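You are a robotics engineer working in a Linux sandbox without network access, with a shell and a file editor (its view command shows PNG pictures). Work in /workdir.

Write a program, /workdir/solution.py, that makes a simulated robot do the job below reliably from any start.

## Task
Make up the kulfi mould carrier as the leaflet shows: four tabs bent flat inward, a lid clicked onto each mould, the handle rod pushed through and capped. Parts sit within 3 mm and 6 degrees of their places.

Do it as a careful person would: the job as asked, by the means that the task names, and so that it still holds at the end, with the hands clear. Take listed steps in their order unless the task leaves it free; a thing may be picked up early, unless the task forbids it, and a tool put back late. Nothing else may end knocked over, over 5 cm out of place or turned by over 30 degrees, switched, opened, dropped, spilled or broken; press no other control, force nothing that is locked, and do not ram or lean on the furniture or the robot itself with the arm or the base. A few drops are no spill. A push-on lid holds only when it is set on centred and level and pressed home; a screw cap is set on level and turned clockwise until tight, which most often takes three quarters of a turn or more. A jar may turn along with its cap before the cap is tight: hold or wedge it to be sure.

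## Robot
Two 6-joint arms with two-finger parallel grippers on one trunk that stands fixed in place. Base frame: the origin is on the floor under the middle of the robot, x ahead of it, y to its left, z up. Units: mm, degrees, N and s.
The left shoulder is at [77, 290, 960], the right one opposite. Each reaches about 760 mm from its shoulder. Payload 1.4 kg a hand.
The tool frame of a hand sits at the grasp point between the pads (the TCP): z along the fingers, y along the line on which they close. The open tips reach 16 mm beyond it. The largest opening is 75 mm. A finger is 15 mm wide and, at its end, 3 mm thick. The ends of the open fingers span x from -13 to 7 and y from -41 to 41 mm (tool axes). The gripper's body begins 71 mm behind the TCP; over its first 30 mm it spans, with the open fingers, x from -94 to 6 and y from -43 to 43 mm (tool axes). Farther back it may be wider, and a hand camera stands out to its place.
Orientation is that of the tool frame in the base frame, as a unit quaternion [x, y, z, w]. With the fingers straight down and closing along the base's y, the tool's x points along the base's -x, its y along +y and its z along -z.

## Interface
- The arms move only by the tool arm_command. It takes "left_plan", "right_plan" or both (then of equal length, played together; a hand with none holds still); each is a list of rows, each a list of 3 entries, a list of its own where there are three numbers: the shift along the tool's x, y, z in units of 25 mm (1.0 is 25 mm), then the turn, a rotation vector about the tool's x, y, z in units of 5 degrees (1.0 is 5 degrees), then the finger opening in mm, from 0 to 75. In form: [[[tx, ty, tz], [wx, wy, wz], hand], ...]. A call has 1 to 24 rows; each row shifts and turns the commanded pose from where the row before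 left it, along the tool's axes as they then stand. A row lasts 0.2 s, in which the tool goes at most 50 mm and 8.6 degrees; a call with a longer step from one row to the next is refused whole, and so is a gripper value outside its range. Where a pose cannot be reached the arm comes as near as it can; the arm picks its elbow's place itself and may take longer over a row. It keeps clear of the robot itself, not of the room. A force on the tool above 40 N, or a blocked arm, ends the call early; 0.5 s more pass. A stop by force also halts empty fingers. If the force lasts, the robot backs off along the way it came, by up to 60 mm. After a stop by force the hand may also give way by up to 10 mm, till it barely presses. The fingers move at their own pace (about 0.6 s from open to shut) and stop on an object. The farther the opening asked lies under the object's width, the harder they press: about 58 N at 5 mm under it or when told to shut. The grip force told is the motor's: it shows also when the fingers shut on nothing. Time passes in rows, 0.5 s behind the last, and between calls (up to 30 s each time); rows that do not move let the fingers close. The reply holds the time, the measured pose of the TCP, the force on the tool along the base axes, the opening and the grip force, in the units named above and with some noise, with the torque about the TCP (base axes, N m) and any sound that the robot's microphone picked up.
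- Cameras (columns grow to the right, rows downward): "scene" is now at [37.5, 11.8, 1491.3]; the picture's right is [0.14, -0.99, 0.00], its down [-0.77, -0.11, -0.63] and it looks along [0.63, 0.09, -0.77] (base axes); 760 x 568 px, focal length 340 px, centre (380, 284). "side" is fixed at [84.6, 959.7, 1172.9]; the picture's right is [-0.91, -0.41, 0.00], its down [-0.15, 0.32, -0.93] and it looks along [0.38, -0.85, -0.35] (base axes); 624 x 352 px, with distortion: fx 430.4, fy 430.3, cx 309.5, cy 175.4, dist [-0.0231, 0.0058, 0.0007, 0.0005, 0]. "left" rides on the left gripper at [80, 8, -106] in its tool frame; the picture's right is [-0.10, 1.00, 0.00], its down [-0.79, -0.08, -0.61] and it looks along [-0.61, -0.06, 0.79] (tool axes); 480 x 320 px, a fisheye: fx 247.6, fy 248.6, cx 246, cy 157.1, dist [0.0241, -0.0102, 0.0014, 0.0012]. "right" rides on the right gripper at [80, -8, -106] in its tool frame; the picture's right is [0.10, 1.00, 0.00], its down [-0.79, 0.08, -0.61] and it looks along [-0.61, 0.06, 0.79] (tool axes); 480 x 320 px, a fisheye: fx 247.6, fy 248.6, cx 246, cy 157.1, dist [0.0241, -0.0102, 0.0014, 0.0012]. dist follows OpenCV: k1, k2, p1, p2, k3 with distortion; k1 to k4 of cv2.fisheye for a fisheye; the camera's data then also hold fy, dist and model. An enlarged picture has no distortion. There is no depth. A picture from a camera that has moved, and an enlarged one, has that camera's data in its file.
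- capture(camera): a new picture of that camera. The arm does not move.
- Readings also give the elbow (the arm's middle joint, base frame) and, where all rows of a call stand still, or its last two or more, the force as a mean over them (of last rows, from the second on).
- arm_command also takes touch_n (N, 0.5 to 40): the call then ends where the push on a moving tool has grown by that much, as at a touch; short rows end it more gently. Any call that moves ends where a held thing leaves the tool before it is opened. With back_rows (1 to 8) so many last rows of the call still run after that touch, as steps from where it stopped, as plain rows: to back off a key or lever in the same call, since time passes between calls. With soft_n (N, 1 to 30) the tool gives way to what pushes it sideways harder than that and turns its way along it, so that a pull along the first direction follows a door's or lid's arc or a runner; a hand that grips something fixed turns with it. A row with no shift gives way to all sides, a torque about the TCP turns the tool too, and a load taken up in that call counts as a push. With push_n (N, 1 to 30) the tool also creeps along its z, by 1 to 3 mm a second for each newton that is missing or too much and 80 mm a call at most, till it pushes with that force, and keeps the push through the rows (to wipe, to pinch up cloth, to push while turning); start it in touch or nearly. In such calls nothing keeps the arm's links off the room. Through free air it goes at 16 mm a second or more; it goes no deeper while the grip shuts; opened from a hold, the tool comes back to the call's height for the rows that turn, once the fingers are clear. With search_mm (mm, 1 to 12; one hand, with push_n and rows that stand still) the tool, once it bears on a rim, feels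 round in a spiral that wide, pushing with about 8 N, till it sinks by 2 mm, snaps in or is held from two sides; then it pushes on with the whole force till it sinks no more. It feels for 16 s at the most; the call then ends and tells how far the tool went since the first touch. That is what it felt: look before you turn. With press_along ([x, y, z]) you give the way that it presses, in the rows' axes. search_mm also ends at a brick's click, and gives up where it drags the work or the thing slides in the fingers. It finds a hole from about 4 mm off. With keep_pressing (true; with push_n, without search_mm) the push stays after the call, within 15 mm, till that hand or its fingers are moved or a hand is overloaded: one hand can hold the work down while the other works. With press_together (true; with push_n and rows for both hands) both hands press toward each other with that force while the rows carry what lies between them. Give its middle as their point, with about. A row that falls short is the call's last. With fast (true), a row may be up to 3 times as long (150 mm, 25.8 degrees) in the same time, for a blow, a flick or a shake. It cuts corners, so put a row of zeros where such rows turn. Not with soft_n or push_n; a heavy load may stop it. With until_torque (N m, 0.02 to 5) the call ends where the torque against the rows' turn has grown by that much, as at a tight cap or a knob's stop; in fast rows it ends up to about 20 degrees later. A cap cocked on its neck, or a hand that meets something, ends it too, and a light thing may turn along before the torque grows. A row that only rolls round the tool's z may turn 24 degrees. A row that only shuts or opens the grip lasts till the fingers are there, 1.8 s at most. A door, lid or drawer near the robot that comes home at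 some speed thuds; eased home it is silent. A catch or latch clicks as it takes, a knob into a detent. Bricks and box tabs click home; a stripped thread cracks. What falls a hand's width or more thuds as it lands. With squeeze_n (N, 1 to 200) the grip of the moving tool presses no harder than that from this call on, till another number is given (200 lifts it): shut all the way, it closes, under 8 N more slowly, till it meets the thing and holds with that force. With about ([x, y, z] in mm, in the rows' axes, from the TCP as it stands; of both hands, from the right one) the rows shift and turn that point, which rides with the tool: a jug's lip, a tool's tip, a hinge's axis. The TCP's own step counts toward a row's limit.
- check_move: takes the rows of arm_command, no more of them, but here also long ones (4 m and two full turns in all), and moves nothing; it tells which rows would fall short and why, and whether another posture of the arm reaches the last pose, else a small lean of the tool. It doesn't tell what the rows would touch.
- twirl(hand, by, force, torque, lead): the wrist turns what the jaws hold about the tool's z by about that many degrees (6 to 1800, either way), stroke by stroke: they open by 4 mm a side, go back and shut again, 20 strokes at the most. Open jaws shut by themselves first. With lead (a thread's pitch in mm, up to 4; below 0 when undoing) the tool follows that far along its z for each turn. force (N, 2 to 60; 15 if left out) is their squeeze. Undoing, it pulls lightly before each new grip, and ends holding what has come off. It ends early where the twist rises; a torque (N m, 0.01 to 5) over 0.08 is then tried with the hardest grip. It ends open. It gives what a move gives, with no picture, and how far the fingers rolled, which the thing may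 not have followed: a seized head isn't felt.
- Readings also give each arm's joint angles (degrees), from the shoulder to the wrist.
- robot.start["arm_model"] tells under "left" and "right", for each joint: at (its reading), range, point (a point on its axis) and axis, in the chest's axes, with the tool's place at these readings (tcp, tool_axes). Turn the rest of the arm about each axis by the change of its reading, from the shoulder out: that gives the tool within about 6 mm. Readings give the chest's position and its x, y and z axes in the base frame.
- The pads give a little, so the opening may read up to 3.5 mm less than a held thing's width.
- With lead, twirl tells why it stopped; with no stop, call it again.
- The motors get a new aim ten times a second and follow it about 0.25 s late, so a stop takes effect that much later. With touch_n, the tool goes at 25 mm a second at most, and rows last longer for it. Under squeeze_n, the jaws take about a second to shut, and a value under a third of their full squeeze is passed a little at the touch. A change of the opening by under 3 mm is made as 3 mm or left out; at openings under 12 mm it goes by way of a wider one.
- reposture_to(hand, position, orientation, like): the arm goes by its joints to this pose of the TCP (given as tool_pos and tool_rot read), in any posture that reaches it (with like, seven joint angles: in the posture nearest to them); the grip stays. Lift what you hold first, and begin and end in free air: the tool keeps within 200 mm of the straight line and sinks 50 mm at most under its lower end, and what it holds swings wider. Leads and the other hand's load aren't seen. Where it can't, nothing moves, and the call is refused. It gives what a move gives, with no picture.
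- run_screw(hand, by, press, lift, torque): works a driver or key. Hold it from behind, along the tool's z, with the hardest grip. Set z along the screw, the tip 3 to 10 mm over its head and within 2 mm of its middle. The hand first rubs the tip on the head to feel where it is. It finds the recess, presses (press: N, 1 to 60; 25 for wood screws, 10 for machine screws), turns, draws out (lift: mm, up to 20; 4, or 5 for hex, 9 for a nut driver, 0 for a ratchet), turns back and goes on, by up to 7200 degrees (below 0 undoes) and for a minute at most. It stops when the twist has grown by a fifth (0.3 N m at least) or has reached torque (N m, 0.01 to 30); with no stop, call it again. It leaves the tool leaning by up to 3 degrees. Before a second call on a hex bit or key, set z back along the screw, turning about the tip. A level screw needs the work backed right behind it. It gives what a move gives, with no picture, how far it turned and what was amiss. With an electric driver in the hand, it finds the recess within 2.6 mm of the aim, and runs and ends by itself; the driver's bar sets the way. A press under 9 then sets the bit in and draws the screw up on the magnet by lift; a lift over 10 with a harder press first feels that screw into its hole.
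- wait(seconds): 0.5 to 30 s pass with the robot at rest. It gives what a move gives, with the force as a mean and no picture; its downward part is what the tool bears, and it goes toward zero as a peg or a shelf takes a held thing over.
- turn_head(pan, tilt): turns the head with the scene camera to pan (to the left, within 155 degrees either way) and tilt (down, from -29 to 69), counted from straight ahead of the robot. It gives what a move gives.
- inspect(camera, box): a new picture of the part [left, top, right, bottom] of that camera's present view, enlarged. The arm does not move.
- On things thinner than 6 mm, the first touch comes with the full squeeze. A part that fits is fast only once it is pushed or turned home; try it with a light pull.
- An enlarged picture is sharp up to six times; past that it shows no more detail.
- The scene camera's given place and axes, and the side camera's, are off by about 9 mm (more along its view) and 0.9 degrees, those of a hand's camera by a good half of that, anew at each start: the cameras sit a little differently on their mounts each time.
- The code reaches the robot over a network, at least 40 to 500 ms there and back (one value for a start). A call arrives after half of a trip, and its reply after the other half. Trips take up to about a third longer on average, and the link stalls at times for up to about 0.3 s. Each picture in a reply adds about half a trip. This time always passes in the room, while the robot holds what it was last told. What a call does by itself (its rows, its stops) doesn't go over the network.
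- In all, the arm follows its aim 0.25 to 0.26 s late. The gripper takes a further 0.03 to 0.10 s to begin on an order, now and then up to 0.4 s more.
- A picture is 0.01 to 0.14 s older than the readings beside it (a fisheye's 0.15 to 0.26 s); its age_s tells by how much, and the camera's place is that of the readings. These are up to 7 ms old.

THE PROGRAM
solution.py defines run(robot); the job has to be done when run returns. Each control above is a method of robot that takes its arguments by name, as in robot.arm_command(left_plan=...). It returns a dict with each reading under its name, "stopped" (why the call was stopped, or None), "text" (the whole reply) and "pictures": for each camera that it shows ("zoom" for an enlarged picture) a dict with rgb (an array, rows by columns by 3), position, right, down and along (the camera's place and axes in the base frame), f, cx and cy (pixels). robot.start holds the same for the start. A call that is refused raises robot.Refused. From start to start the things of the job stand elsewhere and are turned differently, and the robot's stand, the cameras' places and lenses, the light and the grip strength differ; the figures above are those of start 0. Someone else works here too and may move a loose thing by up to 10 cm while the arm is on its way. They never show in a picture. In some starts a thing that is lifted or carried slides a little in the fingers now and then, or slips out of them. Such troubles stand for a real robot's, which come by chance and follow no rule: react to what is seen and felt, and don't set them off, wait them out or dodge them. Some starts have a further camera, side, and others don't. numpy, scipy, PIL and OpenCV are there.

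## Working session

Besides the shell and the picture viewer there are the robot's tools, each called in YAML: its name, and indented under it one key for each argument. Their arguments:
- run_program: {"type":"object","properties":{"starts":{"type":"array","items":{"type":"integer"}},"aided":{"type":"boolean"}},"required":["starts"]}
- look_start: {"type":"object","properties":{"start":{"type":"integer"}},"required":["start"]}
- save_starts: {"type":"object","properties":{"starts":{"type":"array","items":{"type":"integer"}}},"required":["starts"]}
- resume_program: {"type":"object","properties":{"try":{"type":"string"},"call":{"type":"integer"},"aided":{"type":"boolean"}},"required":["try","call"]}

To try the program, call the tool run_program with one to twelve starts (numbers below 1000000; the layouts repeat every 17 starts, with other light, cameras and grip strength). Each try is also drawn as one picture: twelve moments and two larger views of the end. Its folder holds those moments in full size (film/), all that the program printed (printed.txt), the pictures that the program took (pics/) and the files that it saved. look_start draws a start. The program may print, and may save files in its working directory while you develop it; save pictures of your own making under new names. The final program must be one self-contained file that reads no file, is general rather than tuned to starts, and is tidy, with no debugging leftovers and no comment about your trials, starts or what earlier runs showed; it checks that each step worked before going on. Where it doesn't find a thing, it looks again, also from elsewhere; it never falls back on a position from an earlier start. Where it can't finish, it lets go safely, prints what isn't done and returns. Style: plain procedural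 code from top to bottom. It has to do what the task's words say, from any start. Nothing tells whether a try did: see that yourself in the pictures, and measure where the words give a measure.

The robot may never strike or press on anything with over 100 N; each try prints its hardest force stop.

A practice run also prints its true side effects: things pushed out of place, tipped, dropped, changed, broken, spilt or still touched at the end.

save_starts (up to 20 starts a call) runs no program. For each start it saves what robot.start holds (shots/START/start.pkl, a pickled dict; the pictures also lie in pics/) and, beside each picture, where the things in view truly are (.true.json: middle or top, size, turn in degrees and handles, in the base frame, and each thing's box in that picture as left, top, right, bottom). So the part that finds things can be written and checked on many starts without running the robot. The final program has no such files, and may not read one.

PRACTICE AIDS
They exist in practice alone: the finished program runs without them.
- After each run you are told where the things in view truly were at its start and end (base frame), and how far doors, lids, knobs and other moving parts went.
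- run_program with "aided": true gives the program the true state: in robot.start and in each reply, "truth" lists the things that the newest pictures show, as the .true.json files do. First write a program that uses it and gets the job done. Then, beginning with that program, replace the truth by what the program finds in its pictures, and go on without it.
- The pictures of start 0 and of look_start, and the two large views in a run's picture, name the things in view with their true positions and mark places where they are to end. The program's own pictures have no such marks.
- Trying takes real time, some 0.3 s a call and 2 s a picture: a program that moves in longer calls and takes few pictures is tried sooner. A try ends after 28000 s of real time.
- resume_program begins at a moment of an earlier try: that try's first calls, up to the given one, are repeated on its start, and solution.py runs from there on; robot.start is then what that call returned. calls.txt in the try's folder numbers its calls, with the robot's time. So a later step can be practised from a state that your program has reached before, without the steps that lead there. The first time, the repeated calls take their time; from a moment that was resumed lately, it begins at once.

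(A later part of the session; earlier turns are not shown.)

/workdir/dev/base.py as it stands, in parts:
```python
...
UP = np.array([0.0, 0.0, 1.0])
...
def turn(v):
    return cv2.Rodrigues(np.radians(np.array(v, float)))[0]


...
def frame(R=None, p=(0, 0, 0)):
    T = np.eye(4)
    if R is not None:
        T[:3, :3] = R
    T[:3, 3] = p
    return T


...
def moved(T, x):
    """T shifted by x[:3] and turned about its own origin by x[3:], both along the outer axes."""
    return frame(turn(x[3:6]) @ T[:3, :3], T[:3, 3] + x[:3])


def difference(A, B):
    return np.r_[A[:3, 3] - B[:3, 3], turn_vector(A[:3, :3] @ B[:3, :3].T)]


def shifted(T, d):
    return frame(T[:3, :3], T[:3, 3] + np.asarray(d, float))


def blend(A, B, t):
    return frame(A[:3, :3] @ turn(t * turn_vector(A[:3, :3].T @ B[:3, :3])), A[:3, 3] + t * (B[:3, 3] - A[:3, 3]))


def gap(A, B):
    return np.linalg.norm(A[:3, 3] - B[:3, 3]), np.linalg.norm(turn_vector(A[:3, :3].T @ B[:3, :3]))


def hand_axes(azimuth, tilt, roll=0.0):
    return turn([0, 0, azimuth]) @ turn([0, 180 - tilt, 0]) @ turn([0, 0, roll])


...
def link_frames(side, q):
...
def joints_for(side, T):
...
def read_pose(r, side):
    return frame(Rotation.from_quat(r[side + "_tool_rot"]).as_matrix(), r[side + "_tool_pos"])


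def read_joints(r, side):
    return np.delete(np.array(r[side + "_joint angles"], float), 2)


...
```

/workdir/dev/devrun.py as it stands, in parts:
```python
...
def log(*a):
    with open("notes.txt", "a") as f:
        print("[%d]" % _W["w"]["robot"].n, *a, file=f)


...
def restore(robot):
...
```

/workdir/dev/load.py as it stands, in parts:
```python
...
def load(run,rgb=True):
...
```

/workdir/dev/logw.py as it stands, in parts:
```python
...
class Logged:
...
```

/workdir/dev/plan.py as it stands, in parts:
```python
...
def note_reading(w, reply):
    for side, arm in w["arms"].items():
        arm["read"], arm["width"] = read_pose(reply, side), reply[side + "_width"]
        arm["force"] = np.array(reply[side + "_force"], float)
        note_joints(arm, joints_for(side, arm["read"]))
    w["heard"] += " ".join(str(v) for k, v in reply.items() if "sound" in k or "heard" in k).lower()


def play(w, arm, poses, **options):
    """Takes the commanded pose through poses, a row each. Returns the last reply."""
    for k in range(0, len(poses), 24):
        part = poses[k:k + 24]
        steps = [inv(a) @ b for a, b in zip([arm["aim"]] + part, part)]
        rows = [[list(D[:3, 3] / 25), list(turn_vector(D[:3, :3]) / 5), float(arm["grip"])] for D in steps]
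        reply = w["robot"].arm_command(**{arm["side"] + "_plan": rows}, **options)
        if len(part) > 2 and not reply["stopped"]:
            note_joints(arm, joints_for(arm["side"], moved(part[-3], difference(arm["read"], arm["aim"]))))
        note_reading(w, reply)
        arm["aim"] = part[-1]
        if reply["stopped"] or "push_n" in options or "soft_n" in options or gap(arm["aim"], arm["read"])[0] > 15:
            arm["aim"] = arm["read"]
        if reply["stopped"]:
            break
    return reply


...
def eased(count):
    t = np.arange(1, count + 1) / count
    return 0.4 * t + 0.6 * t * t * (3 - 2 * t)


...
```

```bash
cd /workdir/dev; cat build.sh devrun.py logw.py exp.py lib.py load.py last.py steps_log.py; ls ../runs/007_start0 ../runs/006_start0; cat ../runs/007_start0/calls.txt | cut -c1-150 | head -60
```

```text
#!/bin/bash
cd /workdir/dev
cat base.py shape.py see.py survey.py arm.py plan.py steps.py $(ls job.py 2>/dev/null) logw.py devrun.py ${1:-exp.py} > ../solution.py
python -c "import ast;ast.parse(open('/workdir/solution.py').read())"


import glob as _glob, time as _time, traceback as _tb
np.set_printoptions(precision=2, suppress=True, linewidth=170)
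_W = {}


def log(*a):
    with open("notes.txt", "a") as f:
        print("[%d]" % _W["w"]["robot"].n, *a, file=f)


def checkpoint(w, name):
    r = w["robot"].wait(seconds=0.5)
    note_reading(w, r)
    key = "%.2f_%.1f_%.1f" % (r["time"], r["left_tool_pos"][0], r["right_tool_pos"][0])
    _pickle.dump({k: v for k, v in w.items() if k != "robot"}, open("ck_%s_%s.pkl" % (name, key), "wb"))
    log("CHECKPOINT", name, key)


def restore(robot):
    r = robot.start
    if r["time"] < 1:
        w = new_world(robot)
    else:
        key = "%.2f_%.1f_%.1f" % (r["time"], r["left_tool_pos"][0], r["right_tool_pos"][0])
        files = sorted(_glob.glob("/workdir/runs/*/ck_*_%s.pkl" % key)) or sorted(_glob.glob("/workdir/runs/*/ck_*_%.1f*.pkl" % r["time"]))
        w = _pickle.load(open(files[-1], "rb"))
        w["robot"] = robot
    _W["w"] = w
    return w


_place_hand = place_hand


def place_hand(arm, views, things, focus=()):
    before = [f["pose"] for f, _ in focus]
    errors = arm["errors"].copy()
    out = _place_hand(arm, views, things, focus)
    d = difference(hand_pose(arm), modelled_hand(arm, errors))
    log("look", arm["side"][0], "%.2f/%d" % out, d, *["| %s %.2f/%d %s" % (f["kind"], f["match"], f["seen"], difference(f["pose"], b)) for (f, _), b in zip(focus, before)])
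    with open("looks.pkl", "ab") as f:
        _pickle.dump((_W["w"]["robot"].n, dict(arm), [dict(t) for t in things], [dict(t) for t, _ in focus]), f)
    return out


def snap(w, points, arm=None):
    return head_zoom(w, points)


_fit_load = fit_load


def fit_load(arm, views, scale=1.0):
    before = arm["hold"]
    out = _fit_load(arm, views, scale)
    log("load", arm["load"]["kind"], "%.2f" % out, difference(inv(before) @ arm["hold"], np.eye(4)))
    return out
import pickle as _pickle


class Logged:
    def __init__(self, robot):
        self.robot, self.start, self.Refused, self.n = robot, robot.start, robot.Refused, 0
        self.file = open("log.pkl", "wb")
        self.note("start", {}, robot.start)

    def note(self, name, args, r):
        lean = dict(r)
        lean["pictures"] = {c: {k: v for k, v in p.items() if k != "rgb"} for c, p in r.get("pictures", {}).items()}
        _pickle.dump((self.n, name, args, lean), self.file)
        self.file.flush()

    def __getattr__(self, name):
        def call(**args):
            self.n += 1
            r = getattr(self.robot, name)(**args)
            self.note(name, args, r)
            return r
        return call


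def run(robot):
    w = restore(Logged(robot))
    L, R = w["arms"]["left"], w["arms"]["right"]
    pan, plate = one(w, "pan"), one(w, "plate")
    seat = lambda: pan["pose"] @ frame(None, (0, 0, WALL + 1))
    t0 = _time.time()
    m, pose, G, goal = plan_carry(w, L, plate, [seat()], [pan])
    log("plan", m, (pose @ G)[:3, 3], (pose @ G)[:3, 2], _time.time() - t0)
    if gap(goal, seat())[1] > 90:
        pan["pose"] = spun(pan["pose"], 180)
    take(w, L, plate, pose, G)
    log("width", L["width"])
    checkpoint(w, "plate")
    T = hand_for(L, seat())
    travel(w, L, shifted(T, 50 * UP))
    for h in (38, 28):
        look(w, L, [(pan, [1, 1, 0.05, 0.01, 0.01, 0.4])])
        T = hand_for(L, seat())
        glide(w, L, shifted(T, h * UP)); settle(w, L, shifted(T, h * UP), 0.4, 1.5)
        log("at", h, difference(hand_pose(L), T))
    look(w, L, [(pan, [1, 1, 0.05, 0.01, 0.01, 0.4])])
    T = hand_for(L, seat())
    settle(w, L, shifted(T, 27 * UP), 0.4, 1.5)
    log("at", h, difference(hand_pose(L), T))
    snap(w, apply(pan["pose"], SKINS["pan"][:, :3]))
    for h in (20, 13, 6, 0, -4):
        glide(w, L, shifted(T, h * UP), 4)
        log("at", h, difference(hand_pose(L), T), L["force"], difference(L["aim"], L["read"])[:3], w["heard"])
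    look(w, L)
    snap(w, apply(pan["pose"], SKINS["pan"][:, :3]))
    let_go(w, L, seat())
    glide(w, L, shifted(T, 55 * UP))
    look(w, L, [(plate, [2, 2, 5, 2, 2, 1])])
    checkpoint(w, "seated")
import sys; sys.path.insert(0,'/workdir/dev')
import os,time
from load import *
for _m in ('base','shape','see','survey','arm','plan','steps'):
    _f=f'/workdir/dev/{_m}.py'
    if os.path.exists(_f): exec(compile(open(_f).read(),_f,'exec'))
def draw(view,camera,things,blockers=None,up=1,col=(255,0,255)):
    img=cv2.resize(view['rgb'],None,fx=up,fy=up,interpolation=cv2.INTER_CUBIC)
    for t in things:
        M=visible_outline(t,camera[:3,3],things if blockers is None else blockers)
        if not len(M): continue
        uv,n,g,ok=project(view,camera,M,None)
        for u,v in (uv[ok]+0.5)*up-0.5:
            img[int(round(v)),int(round(u))]=col
    return img
RUNS={k:f'005_start{k}' for k in (1,2,3,4,5,6,9,10,13,14,15,16)}
def truth(L):
    N={'carrier pan':'pan','hole plate':'plate','kulfi mould':'mould','handle rod':'rod','mould lid':'lid','rod cap':'cap'}
    best=max((x[3]['truth'] for x in L if x[3].get('truth')),key=len)
    return [dict(t,kind=N[t['name']]) for t in best if t['name'] in N]
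import pickle,glob,os,numpy as np
from PIL import Image
np.set_printoptions(precision=2,suppress=True,linewidth=170)
def load(run,rgb=True):
    if not os.path.isdir(run): run='/workdir/runs/'+run
    L=[]
    with open(run+'/log.pkl','rb') as f:
        while True:
            try: L.append(pickle.load(f))
            except EOFError: break
    files=sorted(glob.glob(run+'/pics/*.png'),key=lambda f:int(os.path.basename(f).split('_')[0]))
    start=[f for f in files if os.path.basename(f).startswith('000_')]
    files=[f for f in files if f not in start]
    k=0
    for n,name,args,r in L:
        for c,p in r.get('pictures',{}).items():
            if name=='start':
                f=run+f'/pics/000_{c}.png'
                if not os.path.exists(f): continue
            else:
                if k>=len(files): continue
                f=files[k];k+=1
            p['file']=f
            if rgb: p['rgb']=np.array(Image.open(f).convert('RGB'))
    return L
def pics(L,cam=None,kind=None):
    out=[]
    for n,name,args,r in L:
        if name in('capture','inspect') and (cam is None or args['camera']==cam) and (kind is None or name==kind):
            p=list(r['pictures'].values())[0]; p['n']=n; p['cam']=args['camera']; out.append(p)
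    return out
def grid(ims,out,cols=3,scale=1.0,labels=None):
    import cv2
    ims=[cv2.resize(np.ascontiguousarray(i),None,fx=scale,fy=scale,interpolation=cv2.INTER_AREA) if scale!=1 else i.copy() for i in ims]
    h=max(i.shape[0] for i in ims);w=max(i.shape[1] for i in ims)
    M=np.zeros((h*((len(ims)+cols-1)//cols),w*cols,3),np.uint8)
    for k,i in enumerate(ims):
        if i.ndim==2: i=np.dstack([i]*3)
        i=np.ascontiguousarray(i)
        if labels: cv2.putText(i,str(labels[k]),(4,14),0,0.45,(255,255,0),1)
        M[k//cols*h:k//cols*h+i.shape[0],k%cols*w:k%cols*w+i.shape[1]]=i
    Image.fromarray(M).save(out)
import sys; sys.path.insert(0,'/workdir/dev')
from load import *
# usage: last.py run cols scale i j k...  (indices into the list of pictures; or from:to by call number)
L=load(sys.argv[1]);P=pics(L);S=[]
for a in sys.argv[4:]:
    if ':' in a: lo,hi=a.split(':');S+=[p for p in P if int(lo)<=p['n']<=int(hi or 9999)]
    else: S.append(P[int(a)])
grid([p['rgb'] for p in S],'/workdir/dev/a.png',int(sys.argv[2]),float(sys.argv[3]),[p['n'] for p in S])
from lib import *
run,s,lo,hi=sys.argv[1],sys.argv[2],int(sys.argv[3]),int(sys.argv[4])
L=load(run,False);prev=read_pose(L[0][3],s)
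for n,name,args,r in L:
    if s+'_tool_pos' not in r: continue
    now=read_pose(r,s)
    if name=='arm_command' and s+'_plan' in args and lo<=n<=hi:
        a=prev
        for t,w,g in args[s+'_plan']: a=a@frame(turn(np.array(w)*5),np.array(t)*25)
        q0=joints_for(s,prev)
        print(n,len(args[s+'_plan']),'cmd',difference(a,prev)[:3].round(1),'got',difference(now,prev)[:3].round(1),'qc',(joints_for(s,a)-q0).round(2),'qg',(joints_for(s,now)-q0).round(2),np.round(r[s+'_force']),r['stopped'] or '',*[f'{k}={v}' for k,v in r.items() if 'sound' in k])
    prev=now
../runs/006_start0:
calls.txt
ck_cal_74.20_450.8_197.4.pkl
ck_pangrip_87.30_506.3_197.3.pkl
film
film.png
log.pkl
looks.pkl
notes.txt
pics
printed.txt
solution.py

../runs/007_start0:
calls.txt
ck_plate_91.30_511.9_197.3.pkl
ck_seated_120.80_504.4_197.2.pkl
film
film.png
log.pkl
looks.pkl
notes.txt
pics
printed.txt
solution.py
1 4.5 s arm_command
2 7.6 s arm_command
3 8.9 s turn_head
4 9.1 s capture
5 9.4 s inspect
6 9.8 s inspect
7 10.2 s inspect
8 38.9 s arm_command
9 39.1 s capture
10 39.5 s inspect
11 43.1 s arm_command
12 43.3 s capture
13 47.3 s arm_command
14 47.6 s capture
15 55.6 s arm_command
16 57.9 s arm_command
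17 61.5 s arm_command
18 61.7 s capture
19 62.0 s inspect
20 65.6 s arm_command
21 65.8 s capture
22 70.7 s arm_command
23 70.9 s capture
24 74.2 s wait
25 78.0 s arm_command
26 78.2 s capture
27 79.8 s arm_command
28 80.8 s arm_command
29 81.7 s arm_command
30 82.6 s arm_command
31 84.1 s arm_command
32 85.0 s arm_command
33 85.9 s arm_command
34 86.8 s arm_command
35 88.2 s arm_command
36 90.1 s arm_command
37 91.3 s wait
38 95.0 s arm_command
39 95.2 s capture
40 96.4 s arm_command
41 97.3 s arm_command
42 97.5 s capture
43 98.7 s arm_command
44 99.6 s arm_command
45 100.5 s arm_command
46 101.5 s arm_command
47 102.4 s arm_command
48 102.5 s capture
49 103.7 s arm_command
50 104.6 s arm_command
51 105.5 s arm_command
52 106.4 s arm_command
53 106.6 s inspect
54 108.0 s arm_command
55 109.4 s arm_command
56 111.1 s arm_command
57 113.1 s arm_command
58 115.1 s arm_command
59 115.3 s capture
60 115.7 s inspect
```

View /workdir/start0/pics/000_scene.png

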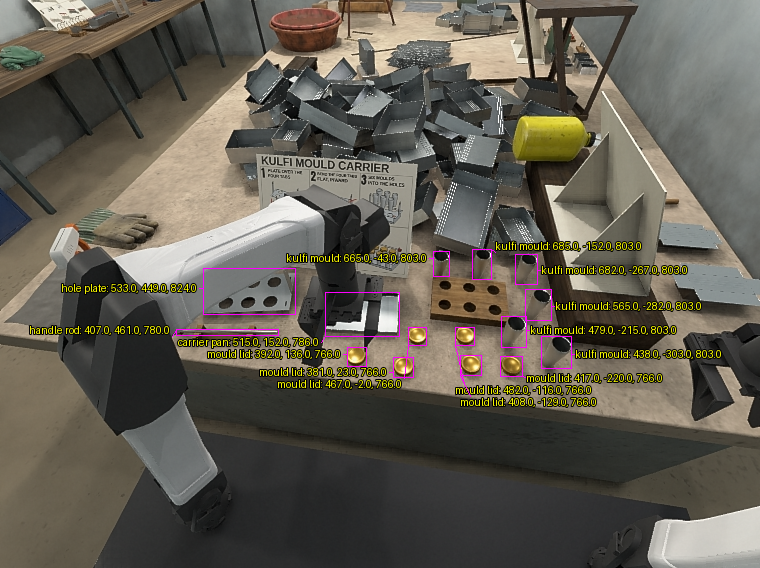

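```bash
cd /workdir/dev; python steps_log.py 007_start0 left 1 40; cat ../runs/007_start0/notes.txt; python last.py 007_start0 3 0.6 0:
```

```text
1 15 cmd [ 65.3 335.9 -61.9] got [ 64.  334.8 -59.6] qc [-34.82  38.47 -46.9   14.61  -0.65 -58.06] qg [-34.93  37.03 -44.73  13.19  -0.98 -57.66] [-10.  -6.  -2.] 
3 4 cmd [ -1.    4.4 -32.1] got [ -2.2   5.5 -29.8] qc [-0.27  1.05  5.41 -6.33  0.56 -0.44] qg [-0.43  0.97  4.99 -5.73  0.58 -0.34] [0. 0. 0.] 
4 1 cmd [ 2.2 -3.2 -2.3] got [ 1.7 -1.3 -2.4] qc [ 0.43  0.04  0.49 -0.64  0.01 -0.1 ] qg [ 0.22  0.17  0.26 -0.55 -0.03 -0.12] [-0. -0.  0.] 
5 1 cmd [ 0.6 -2.   0.2] got [-0.2 -2.6 -3.9] qc [ 0.22 -0.15  0.23 -0.09  0.01  0.03] qg [ 0.2  -0.07  0.98 -0.72 -0.15 -0.14] [-4. -3. -1.] 
6 1 cmd [0.6 0.5 4. ] got [0.3 0.3 2.4] qc [ 0.02 -0.08 -0.73  0.65  0.16  0.22] qg [ 0.02 -0.02 -0.5   0.46  0.13  0.12] [-9. -6. -1.] 
7 4 cmd [  0.3   0.6 -20.5] got [  2.5   1.7 -15.5] qc [-0.04  0.9   3.12 -4.15  0.03  0.1 ] qg [-0.01  1.02  1.82 -3.24  0.06  0.01] [ 0. -0.  1.] 
8 1 cmd [-2.2 -0.9 -4.9] got [-1.8 -0.9 -6.1] qc [-0.04 -0.12  1.28 -0.9   0.02  0.09] qg [ 0.02 -0.03  1.41 -1.19  0.13  0.1 ] [4. 2. 2.] 
9 1 cmd [-0.9  0.4  1.1] got [-1.  -0.3 -1.2] qc [-0.1  -0.1  -0.1   0.31 -0.04 -0.03] qg [-0.06 -0.15  0.55 -0.33 -0.15 -0.15] [ 2. -0.  0.] 
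10 1 cmd [-0.1  1.   2.2] got [-1.4  0.8  0.9] qc [-0.11  0.07 -0.65  0.64 -0.01  0.14] qg [-0.15  0.13 -0.52  0.74  0.1   0.39] [-9. -6. -2.] 
11 2 cmd [0. 0. 0.] got [ 1.1 -0.2  1.6] qc [0. 0. 0. 0. 0. 0.] qg [ 0.05 -0.07 -0.19  0.06 -0.1  -0.03] [-0.  0. -0.] 
12 6 cmd [-0.1 -0.8 50.1] got [-2.  -1.3 43.6] qc [ 0.06 -1.58 -8.65 10.22 -0.01  0.02] qg [ 0.09 -0.9  -8.56 10.41  0.24  0.07] [ 1. -0. -1.] 
14 15 cmd [  -4.7 -294.5   33.4] got [  -7.1 -291.5   33.6] qc [ 35.98 -19.48  24.51  -5.95  11.68  27.93] qg [ 35.8  -19.69  24.71  -5.53  12.03  27.49] [ 5. -0. -0.] 
16 1 cmd [ 2.7 -3.6 -7. ] got [ 2.1 -3.7 -6.6] qc [ 0.34 -0.12  2.01 -2.98 -0.17  0.28] qg [ 0.48 -0.22  2.07 -2.89  0.14  0.18] [-3.  1. -3.] 
17 1 cmd [ 0.8  2.  -0.5] got [ 0.9  1.9 -0.2] qc [-0.39  0.14 -0.1  -0.06 -0.29  0.12] qg [-0.22 -0.02  0.13 -0.32  0.14  0.21] [ 0. -0. -0.] 
19 1 cmd [ 0.1 -0.2 -9.7] got [ 1.7 -0.7 -5.9] qc [-0.16  0.44  1.54 -1.91 -0.55 -0.16] qg [-0.25  0.42  0.75 -1.37 -0.85  0.04] [-0.  1.  0.] 
20 1 cmd [-1.7 -1.5 -3.8] got [-3.6 -1.1 -6.4] qc [ 0.36  0.06  0.74 -0.52  0.34 -0.23] qg [ 0.23 -0.09  1.51 -0.94  0.06 -0.23] [ 2. -0. -0.] 
21 1 cmd [ 1.8 -0.5  2.5] got [ 2.2 -0.7  4.3] qc [ 0.14  0.17 -0.78  0.45  0.29  0.06] qg [ 0.13  0.02 -0.95  0.58  0.18 -0.04] [-3.  1. -2.] 
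22 1 cmd [-0.3  0.2 -1.7] got [ 0.2  0.3 -1.1] qc [ 0.01  0.12  0.18 -0.17  0.11  0.12] qg [-0.04 -0.02  0.31 -0.4  -0.   -0.04] [2. 1. 0.] 
23 1 cmd [-0.6 -0.1 -0.7] got [ 0.  -0.1  0. ] qc [ 0.05  0.15 -0.13  0.27  0.12  0.21] qg [ 0.01  0.   -0.    0.    0.01  0.01] [1. 1. 0.] 
25 1 cmd [-0.3  1.6 -1.4] got [-0.7  0.7 -2.7] qc [-0.18  0.12  0.11 -0.05  0.09  0.09] qg [ 0.11  0.62 -0.48  0.62  0.6   0.36] [3. 0. 1.] 
26 1 cmd [0.5 1.6 1.3] got [-0.5  1.  -1.9] qc [-0.38 -0.5   0.57 -0.66 -0.54 -0.32] qg [-0.16 -0.29  0.93 -0.91 -0.15 -0.14] [-3.  0. -2.] 
27 1 cmd [0.8 0.6 3.1] got [0.3 1.2 1.1] qc [-0.22 -0.2  -0.36  0.3  -0.39 -0.17] qg [-0.45 -0.06 -0.17  0.17 -0.81 -0.05] [-1. -1. -3.] 
28 1 cmd [ 0.3 -2.5  2. ] got [ 2.1 -1.2  3.1] qc [ 0.48 -0.14 -0.19  0.13  0.43 -0.13] qg [ 0.25 -0.03 -0.56  0.15  0.3  -0.17] [-2.  0. -1.] 
30 3 cmd [-1.7 -1.3 -8. ] got [-2.3 -2.5 -5.5] qc [ 0.22  0.17  1.57 -1.54  0.13  0.1 ] qg [ 0.37 -0.02  1.25 -0.99  0.05  0.01] [ 1.  1. -0.] 
31 3 cmd [ 0.8  3.2 -9.6] got [ 2.4  2.1 -0.7] qc [-0.39  0.53  1.44 -2.01  0.09  0.08] qg [-0.29 -0.19  0.64 -1.26  0.04  0.03] [ 4. -1.  5.] 
32 5 cmd [ -1.5   1.1 -15.9] got [ 0.9 -0.2 -1.6] qc [-0.11  1.14  1.81 -2.18  0.05  0.04] qg [ 0.   -0.35  1.08 -1.46 -0.04 -0.01] [ 0.  0. 12.] 
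33 6 cmd [ -2.3   1.2 -20.4] got [ 2.6  0.4 -1.1] qc [-0.1   1.88  1.56 -1.93  0.09  0.07] qg [-0.1  -0.17  0.76 -1.52 -0.06 -0.11] [-10.   1.  12.] 
34 6 cmd [ -4.9   0.8 -23.3] got [ 9.4  0.1 -1.7] qc [-0.01  2.31  1.36 -1.23  0.15  0.22] qg [-0.1   0.57  0.09 -2.55  0.08  0.05] [-4.  1. 20.] 
37 2 cmd [0. 0. 0.] got [ -6.4   1.2 -39.6] qc [0. 0. 0. 0. 0. 0.] qg [-0.02  4.42  1.44 -1.81  0.13 -0.03] [ 1. -1.  1.] stopped in row 2 (left hand): the force on the tool passed its limit at 40 N (the readings are from after the stop); the commanded pose is now the measured one
38 8 cmd [-9.2 -1.9 75.6] got [-11.7  -2.1  69.3] qc [ 0.38 -5.09 -9.93 15.66  0.13  0.19] qg [ 0.36 -4.36 -9.85 16.09 -0.07  0.32] [ 0.  1. -1.] 
[0] plan 7.162760417735595 [521.57 555.52 848.91] [ 0.42  0.07 -0.9 ] 0.03974199295043945
[2] look l 1.00/33 [ 0.66 -1.42  0.88 -0.18 -0.03 -0.1 ] | plate 0.96/231 [ 0.22  1.24  1.54  0.55  0.15 -0.02]
[12] width 1.4
[13] CHECKPOINT plate 91.30_511.9_197.3
[15] load plate 0.95 [-0.06  0.39  0.65 -0.06 -0.07 -0.14]
[15] look l 0.92/113 [-0.34 -0.75  0.39 -0.2   0.01 -0.08] | pan 0.87/15 [-0.34  0.11 -0.    0.   -0.   -0.07]
[17] at 38 [-0.    0.03 38.13  0.29 -0.2   0.12]
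[18] load plate 0.94 [-0.02  0.27  0.    0.06  0.    0.06]
[18] look l 0.95/105 [-0.44  0.26 -0.5   0.04  0.1  -0.01] | pan 0.69/13 [-0.1  -0.17  0.   -0.    0.    0.02]
[23] at 28 [ 0.42 -0.2  28.6  -0.09 -0.23 -0.11]
[24] load plate 0.96 [-0.04  0.01 -0.05  0.03  0.01 -0.03]
[24] look l 0.95/108 [-0.43  0.12 -0.41  0.05  0.1  -0.01] | pan 0.87/15 [-0.06  0.35 -0.    0.   -0.   -0.04]
[28] at 28 [ 1.84  1.23 28.14 -0.13 -0.23  0.12]
[30] at 20 [-0.72 -1.22 22.53 -0.05  0.05 -0.21] [ 0.6  0.7 -0.1] [ 2.74 -2.36  3.98] 
[31] at 13 [ 1.47 -1.1  21.89 -0.11 -0.76 -0.15] [ 4.2 -1.   5.4] [ 1.29 -1.31 -4.92] 
[32] at 6 [ 2.38 -0.77 20.35 -0.2  -1.49 -0.11] [ 0.4  0.4 12. ] [0. 0. 0.] 
[33] at 0 [ 4.92 -0.86 19.36 -0.3  -2.41 -0.2 ] [-9.7  1.3 11.9] [0. 0. 0.] 
[34] at -4 [14.28 -0.75 17.84 -0.43 -4.31 -0.04] [-4.3  1.2 19.6] [0. 0. 0.] 
[35] load plate 0.97 [-0.33  6.08  1.36  4.6   0.29 -0.24]
[35] look l 0.87/82 [ 0.52 -0.66  1.38 -0.2  -0.25 -0.02]
[39] look l 0.64/225 [-0.54 -0.   -0.14  0.01  0.06  0.  ] | plate 0.20/228 [-0.03 -2.42  0.13 -0.52 -0.62 -0.53]
[40] CHECKPOINT seated 120.80_504.4_197.2
```

View /workdir/dev/a.png

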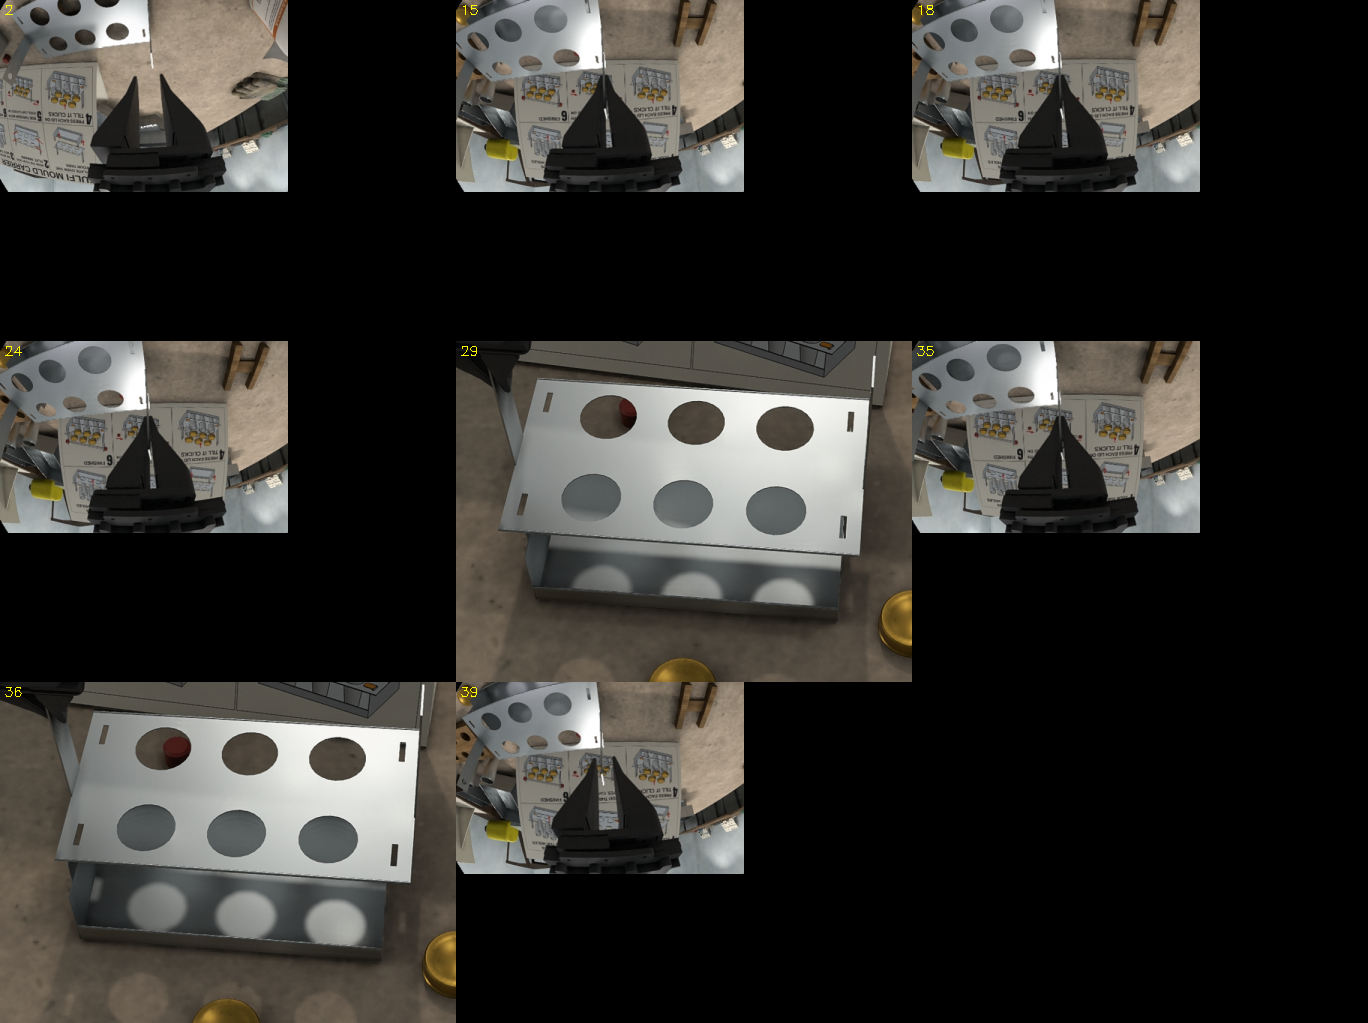

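```bash
cd /workdir/dev; cat > e_settle.py <<'EOF'


def run(robot):
    w = restore(Logged(robot))
    L = w["arms"]["left"]
    r = w["robot"]
    T = frame(hand_axes(-20, 20, 20), (480, 220, 930))
    play(w, L, [blend(L["aim"], T, t) for t in eased(12)])
    def waits(n):
        for _ in range(n):
            note_reading(w, r.wait(seconds=0.5))
    waits(6)
    for rows in (1, 4):
        for d in ((2, 0, 0), (2, 0, 0), (-2, 0, 0), (-2, 0, 0), (0, 2, 0), (0, 2, 0), (0, -2, 0), (0, -2, 0), (0, 0, -2), (0, 0, -2), (0, 0, 2), (0, 0, 2), (0, 0.5, 0), (0, 0.5, 0), (0, 0, -20), (0, 0, 20)):
            a = L["aim"]
            play(w, L, [blend(a, shifted(a, d), (k + 1) / rows) for k in range(rows)])
            waits(2)
            play(w, L, [L["aim"]] * 2)
EOF
./build.sh e_settle.py
```

```text
(no output)
```

run_program:
  starts: [0]

```text
start 0: the program ran to its end; ended at 163 s after 135 calls; force stops 0; side effects: none; picture: runs/008_start0/film.png
truly, at the start (base frame, mm): carrier pan middle [515.0, 152.0, 786.0], turned -85.0 degrees; hole plate middle [533.0, 449.0, 824.0], turned -80.0 degrees; kulfi mould middle [665.0, -43.0, 803.0], turned -152.0 degrees; kulfi mould middle [682.0, -267.0, 803.0], turned 155.0 degrees; kulfi mould middle [685.0, -152.0, 803.0], turned 31.0 degrees; kulfi mould middle [479.0, -215.0, 803.0], turned 88.0 degrees; kulfi mould middle [565.0, -282.0, 803.0], turned 5.0 degrees; kulfi mould middle [438.0, -303.0, 803.0], turned 137.0 degrees; handle rod middle [407.0, 461.0, 780.0], turned -173.0 degrees; mould lid middle [392.0, 136.0, 766.0], turned -150.0 degrees; mould lid middle [381.0, 23.0, 766.0], turned 64.0 degrees; mould lid middle [417.0, -220.0, 766.0], turned -94.0 degrees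; mould lid middle [467.0, -2.0, 766.0], turned -176.0 degrees; mould lid middle [482.0, -116.0, 766.0], turned -93.0 degrees; mould lid middle [408.0, -129.0, 766.0], turned -166.0 degrees; rod cap middle [611.0, 218.0, 768.0], turned 0.0 degrees
truly, at the end (base frame, mm): carrier pan middle [515.0, 152.0, 786.0], turned -85.0 degrees; hole plate middle [533.0, 449.0, 824.0], turned -80.0 degrees; kulfi mould middle [665.0, -43.0, 803.0], turned -152.0 degrees; kulfi mould middle [682.0, -267.0, 803.0], turned 155.0 degrees; kulfi mould middle [685.0, -152.0, 803.0], turned 31.0 degrees; kulfi mould middle [479.0, -215.0, 803.0], turned 88.0 degrees; kulfi mould middle [565.0, -282.0, 803.0], turned 5.0 degrees; kulfi mould middle [438.0, -303.0, 803.0], turned 137.0 degrees; handle rod middle [407.0, 461.0, 780.0], turned -173.0 degrees; mould lid middle [392.0, 136.0, 766.0], turned -150.0 degrees; mould lid middle [381.0, 23.0, 766.0], turned 64.0 degrees; mould lid middle [417.0, -220.0, 766.0], turned -94.0 degrees; mould lid middle [467.0, -2.0, 766.0], turned -176.0 degrees; mould lid middle [482.0, -116.0, 766.0], turned -93.0 degrees; mould lid middle [408.0, -129.0, 766.0], turned -166.0 degrees; rod cap middle [611.0, 218.0, 768.0], turned 0.0 degrees
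```

```bash
cd /workdir/dev; cat > t16.py <<'EOF'
from lib import *
L=load('008_start0',False)
aim=read_pose(L[0][3],'left');line_=''
for n,name,args,r in L[1:]:
    now=read_pose(r,'left')
    if name=='arm_command':
        a=aim
        for t,w,g in args['left_plan']: aim=aim@frame(turn(np.array(w)*5),np.array(t)*25)
        d=difference(aim,a)[:3]
        if np.linalg.norm(d)>0.1:
            print(line_);line_='%d rows %-18s'%(len(args['left_plan']),d.round(1))
    line_+=' | '+' '.join('%5.1f'%v for v in difference(now,aim)[:3])
print(line_)
print(L[5][3]['text'])
EOF
python t16.py
```

```text
12 rows [172.9  91.3 -49.4] |  -0.7  -0.4   2.6 |  -0.7  -0.4   2.6 |  -0.7  -0.4   2.6 |  -0.7  -0.4   2.6 |  -0.7  -0.3   2.6 |  -0.7  -0.3   2.5 |  -0.7  -0.3   2.5
1 rows [2. 0. 0.]         |  -0.7   0.2   1.6 |  -0.6   0.2   1.7 |  -0.6   0.2   1.7 |  -0.6   0.2   1.7
1 rows [2. 0. 0.]         |   0.3   0.5   1.9 |   0.4   0.5   2.0 |   0.4   0.5   2.0 |   0.4   0.5   2.0
1 rows [-2. -0. -0.]      |   0.7   1.2  -1.0 |   0.7   1.2  -1.1 |   0.7   1.2  -1.1 |   0.7   1.2  -1.1
1 rows [-2.  0.  0.]      |   0.8   1.4  -1.8 |   0.8   1.4  -1.8 |   0.8   1.5  -1.8 |   0.8   1.5  -1.8
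1 rows [0. 2. 0.]         |   0.6   0.3  -1.8 |   0.3   1.3  -1.7 |   0.3   1.3  -1.7 |   0.3   1.3  -1.7
1 rows [-0.  2.  0.]      |  -0.2   0.3  -2.4 |  -0.2   0.3  -2.4 |  -0.2   0.3  -2.4 |  -0.2   0.3  -2.4
1 rows [ 0. -2.  0.]      |  -0.5   0.6  -2.5 |  -0.4   1.2  -2.4 |  -0.4   1.2  -2.4 |  -0.4   1.1  -2.4
1 rows [ 0. -2.  0.]      |  -0.7   1.9  -2.5 |  -0.7   2.0  -2.5 |  -0.7   2.0  -2.4 |  -0.7   1.9  -2.4
1 rows [ 0.  0. -2.]      |   0.4   1.8  -0.4 |   0.4   1.7  -0.4 |   0.3   1.7  -0.4 |   0.3   1.7  -0.4
1 rows [ 0.  0. -2.]      |  -0.1   1.6  -0.1 |  -0.1   1.7  -0.1 |  -0.1   1.6  -0.2 |  -0.1   1.6  -0.2
1 rows [0. 0. 2.]         |  -0.2   1.7  -1.6 |   0.1   1.8  -1.6 |   0.2   1.8  -1.6 |   0.2   1.8  -1.5
1 rows [-0. -0.  2.]      |   0.1   2.5  -3.0 |   0.1   2.2  -3.1 |   0.1   2.1  -3.1 |   0.1   2.1  -3.0
1 rows [0.  0.5 0. ]      |  -0.6   1.5  -2.7 |  -0.6   1.5  -2.7 |  -0.6   1.5  -2.7 |  -0.6   1.5  -2.6
1 rows [-0.   0.5  0. ]   |  -0.4   1.5  -2.7 |  -0.4   1.5  -2.6 |  -0.4   1.5  -2.6 |  -0.4   1.5  -2.6
1 rows [  0.   0. -20.]   |  -0.5   1.4   2.1 |  -0.5   1.3   2.2 |  -0.5   1.3   2.2 |  -0.6   1.3   2.1
1 rows [-0. -0. 20.]      |  -0.5   2.0  -2.6 |  -0.5   1.8  -2.9 |  -0.4   1.8  -2.8 |  -0.4   1.8  -2.8
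4 rows [2. 0. 0.]         |  -0.3   1.3   0.7 |  -0.3   1.3   0.7 |  -0.3   1.3   0.7 |  -0.3   1.3   0.7
4 rows [ 2.  0. -0.]      |  -0.0   0.7   1.3 |  -0.0   0.6   1.4 |  -0.0   0.6   1.4 |   0.1   0.6   1.4
4 rows [-2. -0.  0.]      |   0.8   0.8  -0.3 |   0.8   0.8  -0.3 |   0.8   0.8  -0.3 |   0.8   0.8  -0.3
4 rows [-2.  0.  0.]      |   0.7   0.7  -1.8 |   0.6   0.6  -1.8 |   0.6   0.6  -1.8 |   0.6   0.6  -1.8
4 rows [-0.  2.  0.]      |   0.1  -0.5  -1.1 |   0.1  -0.5  -1.1 |   0.1  -0.5  -1.1 |   0.1  -0.5  -1.1
4 rows [-0.  2.  0.]      |  -0.5   0.2  -1.6 |  -0.5   0.2  -1.7 |  -0.5   0.2  -1.7 |  -0.5   0.2  -1.6
4 rows [ 0. -2.  0.]      |  -0.6   0.5  -1.5 |  -0.7   1.1  -1.5 |  -0.7   1.1  -1.5 |  -0.7   1.1  -1.4
4 rows [ 0. -2.  0.]      |   0.1   1.3  -0.4 |   0.1   1.5  -0.2 |   0.1   1.5  -0.2 |   0.1   1.5  -0.2
4 rows [ 0.  0. -2.]      |  -0.1   1.4   1.0 |  -0.1   1.4   1.0 |  -0.2   1.4   0.9 |  -0.2   1.3   0.9
4 rows [-0.  0. -2.]      |  -0.5   1.5   0.2 |  -0.5   1.4   0.2 |  -0.5   1.4   0.1 |  -0.5   1.4   0.1
4 rows [0. 0. 2.]         |  -0.1   1.8  -1.1 |  -0.2   1.5  -1.1 |  -0.2   1.5  -1.1 |  -0.2   1.4  -1.1
4 rows [-0. -0.  2.]      |   0.1   1.1  -0.8 |   0.1   1.0  -0.8 |   0.2   1.0  -0.8 |   0.2   1.0  -0.7
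4 rows [ 0.   0.5 -0. ]   |   0.3   1.1  -0.6 |   0.4   1.1  -0.6 |   0.4   1.1  -0.6 |   0.4   1.1  -0.5
4 rows [ 0.   0.5 -0. ]   |   0.4   0.8  -0.6 |   0.4   0.8  -0.6 |   0.4   0.8  -0.6 |   0.4   0.8  -0.6
4 rows [  0.   0. -20.]   |   0.2   0.7   2.9 |   0.1   0.7   2.9 |   0.1   0.7   2.9 |   0.1   0.7   2.9
4 rows [-0. -0. 20.]      |  -0.3   0.8  -3.2 |  -0.3   0.8  -3.2 |  -0.2   0.8  -3.2 |  -0.2   0.8  -3.1
time: 7.9
left_tool_pos: [479.3, 219.7, 932.6]
left_tool_rot: [0.338, 0.925, 0.001, 0.175]
left_force: [-0.9, -0.2, 0.4]
left_mean force: [-0.72, -0.18, 0.07]
left_ft_torque: [0.01, 0.03, 0.05]
left_width: 74.9
left_finger_force: 0.1
left_joint angles: [12.6, 24.7, 0.0, 85.3, 50.0, 87.7, -27.0]
left_elbow: [187.1, 271.1, 1200.0]
right_tool_pos: [265.9, -457.7, 976.8]
right_tool_rot: [0.001, 1.0, -0.006, -0.002]
right_force: [-0.1, -0.5, 0.6]
right_mean force: [0.13, -0.1, 0.27]
right_ft_torque: [0.0, 0.03, 0.01]
right_width: 74.9
right_finger_force: 0.0
right_joint angles: [-31.9, 4.9, 0.0, 100.2, 74.7, 90.7, -31.8]
right_elbow: [96.1, -322.0, 1222.9]
chest position: [0.0, 0.2, 960.1]
chest axes: [[1.0, 0.0, 0.0], [0.0, 1.0, 0.0], [0.0, 0.0, 1.0]]
head pan, tilt: [8.1, 50.7]
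```

```bash
cd /workdir/dev; cat > t17.py <<'EOF'
from lib import *
from scipy.optimize import least_squares
def bestq(r,s):
    P=read_pose(r,s);q0=read_joints(r,s)
    def f(q):
        d=difference(link_frames(s,q)[-1],P)
        return np.r_[d[:3]/0.06,d[3:]/0.06,(q-q0)/0.05]
    return least_squares(f,q0).x
L=load('008_start0',False)
aim=read_pose(L[0][3],'left');pc=None;pq=None
for k,(n,name,args,r) in enumerate(L[1:]):
    if name=='arm_command':
        a=aim
        for t,w,g in args['left_plan']: aim=aim@frame(turn(np.array(w)*5),np.array(t)*25)
        d=difference(aim,a)[:3]
        if np.linalg.norm(d)>0.1:
            c=joints_for('left',aim);q=bestq(L[k+3][3],'left')
            if pc is not None: print(len(args['left_plan']),'dc',' '.join('%5.2f'%v for v in c-pc),'| dq',' '.join('%5.2f'%v for v in q-pq),'| c-q',' '.join('%5.2f'%v for v in c-q))
            pc,pq=c,q
EOF
python t17.py
```

```text
1 dc -0.06  0.45 -0.65  0.20 -0.02 -0.06 | dq -0.16  0.52 -0.56  0.10 -0.07 -0.08 | c-q -0.07  0.29 -0.06 -0.11 -0.21 -0.07
1 dc -0.06  0.45 -0.65  0.21 -0.02 -0.06 | dq -0.10  0.44 -0.67  0.01  0.03 -0.11 | c-q -0.02  0.29 -0.05  0.09 -0.26 -0.02
1 dc  0.06 -0.45  0.65 -0.21  0.02  0.06 | dq -0.05  0.03  0.60 -0.23 -0.05 -0.10 | c-q  0.09 -0.18  0.01  0.11 -0.19  0.14
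1 dc  0.06 -0.45  0.65 -0.20  0.02  0.06 | dq  0.03 -0.22  0.45 -0.03  0.04  0.06 | c-q  0.12 -0.40  0.21 -0.07 -0.21  0.14
1 dc -0.27 -0.09  0.13 -0.03 -0.09 -0.26 | dq -0.22 -0.20  0.26 -0.05 -0.06 -0.26 | c-q  0.07 -0.30  0.08 -0.05 -0.25  0.14
1 dc -0.28 -0.09  0.13 -0.03 -0.09 -0.26 | dq -0.13 -0.11  0.32 -0.18 -0.07 -0.11 | c-q -0.07 -0.28 -0.11  0.10 -0.27 -0.01
1 dc  0.28  0.09 -0.13  0.03  0.09  0.26 | dq  0.15 -0.00  0.00 -0.00 -0.00  0.00 | c-q  0.06 -0.19 -0.24  0.13 -0.18  0.25
1 dc  0.27  0.09 -0.13  0.03  0.09  0.26 | dq  0.16 -0.00  0.00  0.00  0.03  0.18 | c-q  0.17 -0.09 -0.38  0.16 -0.12  0.33
1 dc  0.00  0.05  0.38 -0.43  0.00  0.00 | dq  0.00  0.03 -0.01 -0.24 -0.01  0.00 | c-q  0.16 -0.07  0.01 -0.04 -0.10  0.32
1 dc  0.00  0.06  0.37 -0.43  0.00  0.00 | dq  0.02 -0.05  0.49 -0.47 -0.00  0.01 | c-q  0.14  0.04 -0.11 -0.00 -0.10  0.31
1 dc  0.00 -0.06 -0.37  0.43  0.00  0.00 | dq -0.03  0.04 -0.20  0.17  0.00 -0.02 | c-q  0.17 -0.06 -0.28  0.26 -0.10  0.33
1 dc  0.00 -0.05 -0.38  0.43  0.00  0.00 | dq -0.04  0.01 -0.13  0.19 -0.03 -0.02 | c-q  0.22 -0.12 -0.52  0.50 -0.07  0.35
1 dc -0.07 -0.02  0.03 -0.01 -0.02 -0.06 | dq  0.03 -0.10  0.04  0.12 -0.01  0.02 | c-q  0.12 -0.04 -0.53  0.38 -0.09  0.27
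1 dc -0.07 -0.02  0.03 -0.01 -0.02 -0.06 | dq -0.07 -0.00 -0.02 -0.00 -0.01 -0.03 | c-q  0.12 -0.06 -0.48  0.37 -0.11  0.23
1 dc -0.00  0.69  3.59 -4.28 -0.00  0.00 | dq  0.06  0.05  3.52 -4.09  0.08  0.01 | c-q  0.06  0.58 -0.41  0.18 -0.18  0.22
1 dc  0.00 -0.69 -3.59  4.28  0.00  0.00 | dq -0.08 -0.03 -3.51  4.08 -0.03  0.03 | c-q  0.15 -0.08 -0.50  0.38 -0.15  0.19
4 dc -0.06  0.45 -0.65  0.20 -0.02 -0.06 | dq  0.00  0.02 -0.76  0.34 -0.02 -0.01 | c-q  0.09  0.34 -0.38  0.24 -0.15  0.14
4 dc -0.06  0.45 -0.65  0.21 -0.02 -0.06 | dq  0.04  0.42 -0.74  0.20  0.03  0.01 | c-q -0.01  0.37 -0.29  0.25 -0.21  0.07
4 dc  0.06 -0.45  0.65 -0.21  0.02  0.06 | dq -0.02 -0.02  0.37 -0.12 -0.08 -0.04 | c-q  0.07 -0.06 -0.01  0.16 -0.11  0.17
4 dc  0.06 -0.45  0.65 -0.20  0.02  0.06 | dq  0.09 -0.23  0.65 -0.19  0.02  0.03 | c-q  0.03 -0.27 -0.01  0.14 -0.11  0.19
4 dc -0.28 -0.09  0.13 -0.03 -0.09 -0.26 | dq -0.11 -0.21  0.14  0.02 -0.01  0.01 | c-q -0.13 -0.16 -0.02  0.10 -0.19 -0.07
4 dc -0.28 -0.09  0.13 -0.03 -0.09 -0.26 | dq -0.31 -0.15  0.34 -0.08  0.01 -0.29 | c-q -0.10 -0.09 -0.23  0.15 -0.30 -0.04
4 dc  0.28  0.09 -0.13  0.03  0.09  0.26 | dq  0.13 -0.02 -0.01  0.01 -0.04  0.00 | c-q  0.04  0.02 -0.35  0.16 -0.16  0.22
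4 dc  0.28  0.09 -0.13  0.03  0.09  0.26 | dq  0.18  0.03 -0.31  0.07  0.01  0.14 | c-q  0.14  0.08 -0.18  0.12 -0.08  0.34
4 dc -0.00  0.05  0.38 -0.43 -0.00  0.00 | dq  0.03 -0.01  0.22 -0.18  0.05  0.06 | c-q  0.10  0.15 -0.02 -0.13 -0.12  0.28
4 dc  0.00  0.06  0.37 -0.43  0.00  0.00 | dq -0.01  0.00  0.64 -0.65 -0.04  0.01 | c-q  0.11  0.21 -0.29  0.09 -0.08  0.28
4 dc  0.00 -0.06 -0.37  0.43  0.00  0.00 | dq -0.00  0.04 -0.23  0.20  0.05 -0.01 | c-q  0.12  0.11 -0.42  0.33 -0.13  0.29
4 dc  0.00 -0.05 -0.38  0.43  0.00  0.00 | dq  0.04  0.03 -0.57  0.52 -0.03  0.02 | c-q  0.07  0.02 -0.23  0.24 -0.10  0.26
4 dc -0.07 -0.02  0.03 -0.01 -0.02 -0.06 | dq -0.07  0.03 -0.09  0.08  0.03 -0.03 | c-q  0.07 -0.03 -0.11  0.15 -0.15  0.23
4 dc -0.07 -0.02  0.03 -0.01 -0.02 -0.06 | dq -0.03 -0.00  0.00  0.00 -0.02 -0.01 | c-q  0.04 -0.05 -0.08  0.14 -0.16  0.18
4 dc  0.00  0.69  3.59 -4.28  0.00  0.00 | dq  0.01  0.17  3.62 -4.15 -0.02  0.05 | c-q  0.03  0.48 -0.11  0.01 -0.14  0.13
4 dc  0.00 -0.69 -3.59  4.28  0.00  0.00 | dq  0.01 -0.03 -3.25  3.86  0.01 -0.05 | c-q  0.02 -0.18 -0.44  0.43 -0.15  0.17
```

```bash
cd /workdir/dev; python - <<'EOF'
import re
s=open('plan.py').read()
s=s.replace('''"soft_n" in options or gap(arm["aim"], arm["read"])[0] > 15:''','''"soft_n" in options:''')
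open('plan.py','w').write(s)
EOF
cat > e_k.py <<'EOF'


def run(robot):
    w = restore(Logged(robot))
    L = w["arms"]["left"]
    r = w["robot"]
    L["grip"] = 0
    T = frame(hand_axes(-10, 20, 20), (430, 270, 900))
    def go(T, n):
        a = L["aim"]
        play(w, L, [blend(a, T, t) for t in eased(n)])
        note_reading(w, r.wait(seconds=0.5))
    go(T, 12)
    T = shifted(T, (0, 0, -110)); go(T, 8)
    for k in range(5):
        T = shifted(T, (0, 0, -12)); go(T, 4)
    for d in ((8, 0, 0, 0, 0, 0), (0, 8, 0, 0, 0, 0), (0, 0, 0, 4, 0, 0), (0, 0, 0, 0, 4, 0), (0, 0, 0, 0, 0, 4)):
        for s in (1, -1):
            go(moved(T, s * np.array(d, float)), 4)
    go(T, 4)
    go(shifted(T, (0, 0, 80)), 8)
    go(shifted(T, (0, 0, 55)), 8)
    a = L["aim"]
    log(play(w, L, [a] * 10, push_n=15, press_along=list(a[:3, :3].T @ -UP))["text"])
    log(r.wait(seconds=1)["text"])
    log(play(w, L, [L["aim"]] * 10, push_n=25, press_along=list(a[:3, :3].T @ -UP))["text"])
    log(r.wait(seconds=1)["text"])
    go(shifted(L["aim"], (0, 0, 40)), 8)
EOF
./build.sh e_k.py
```

```text
(no output)
```

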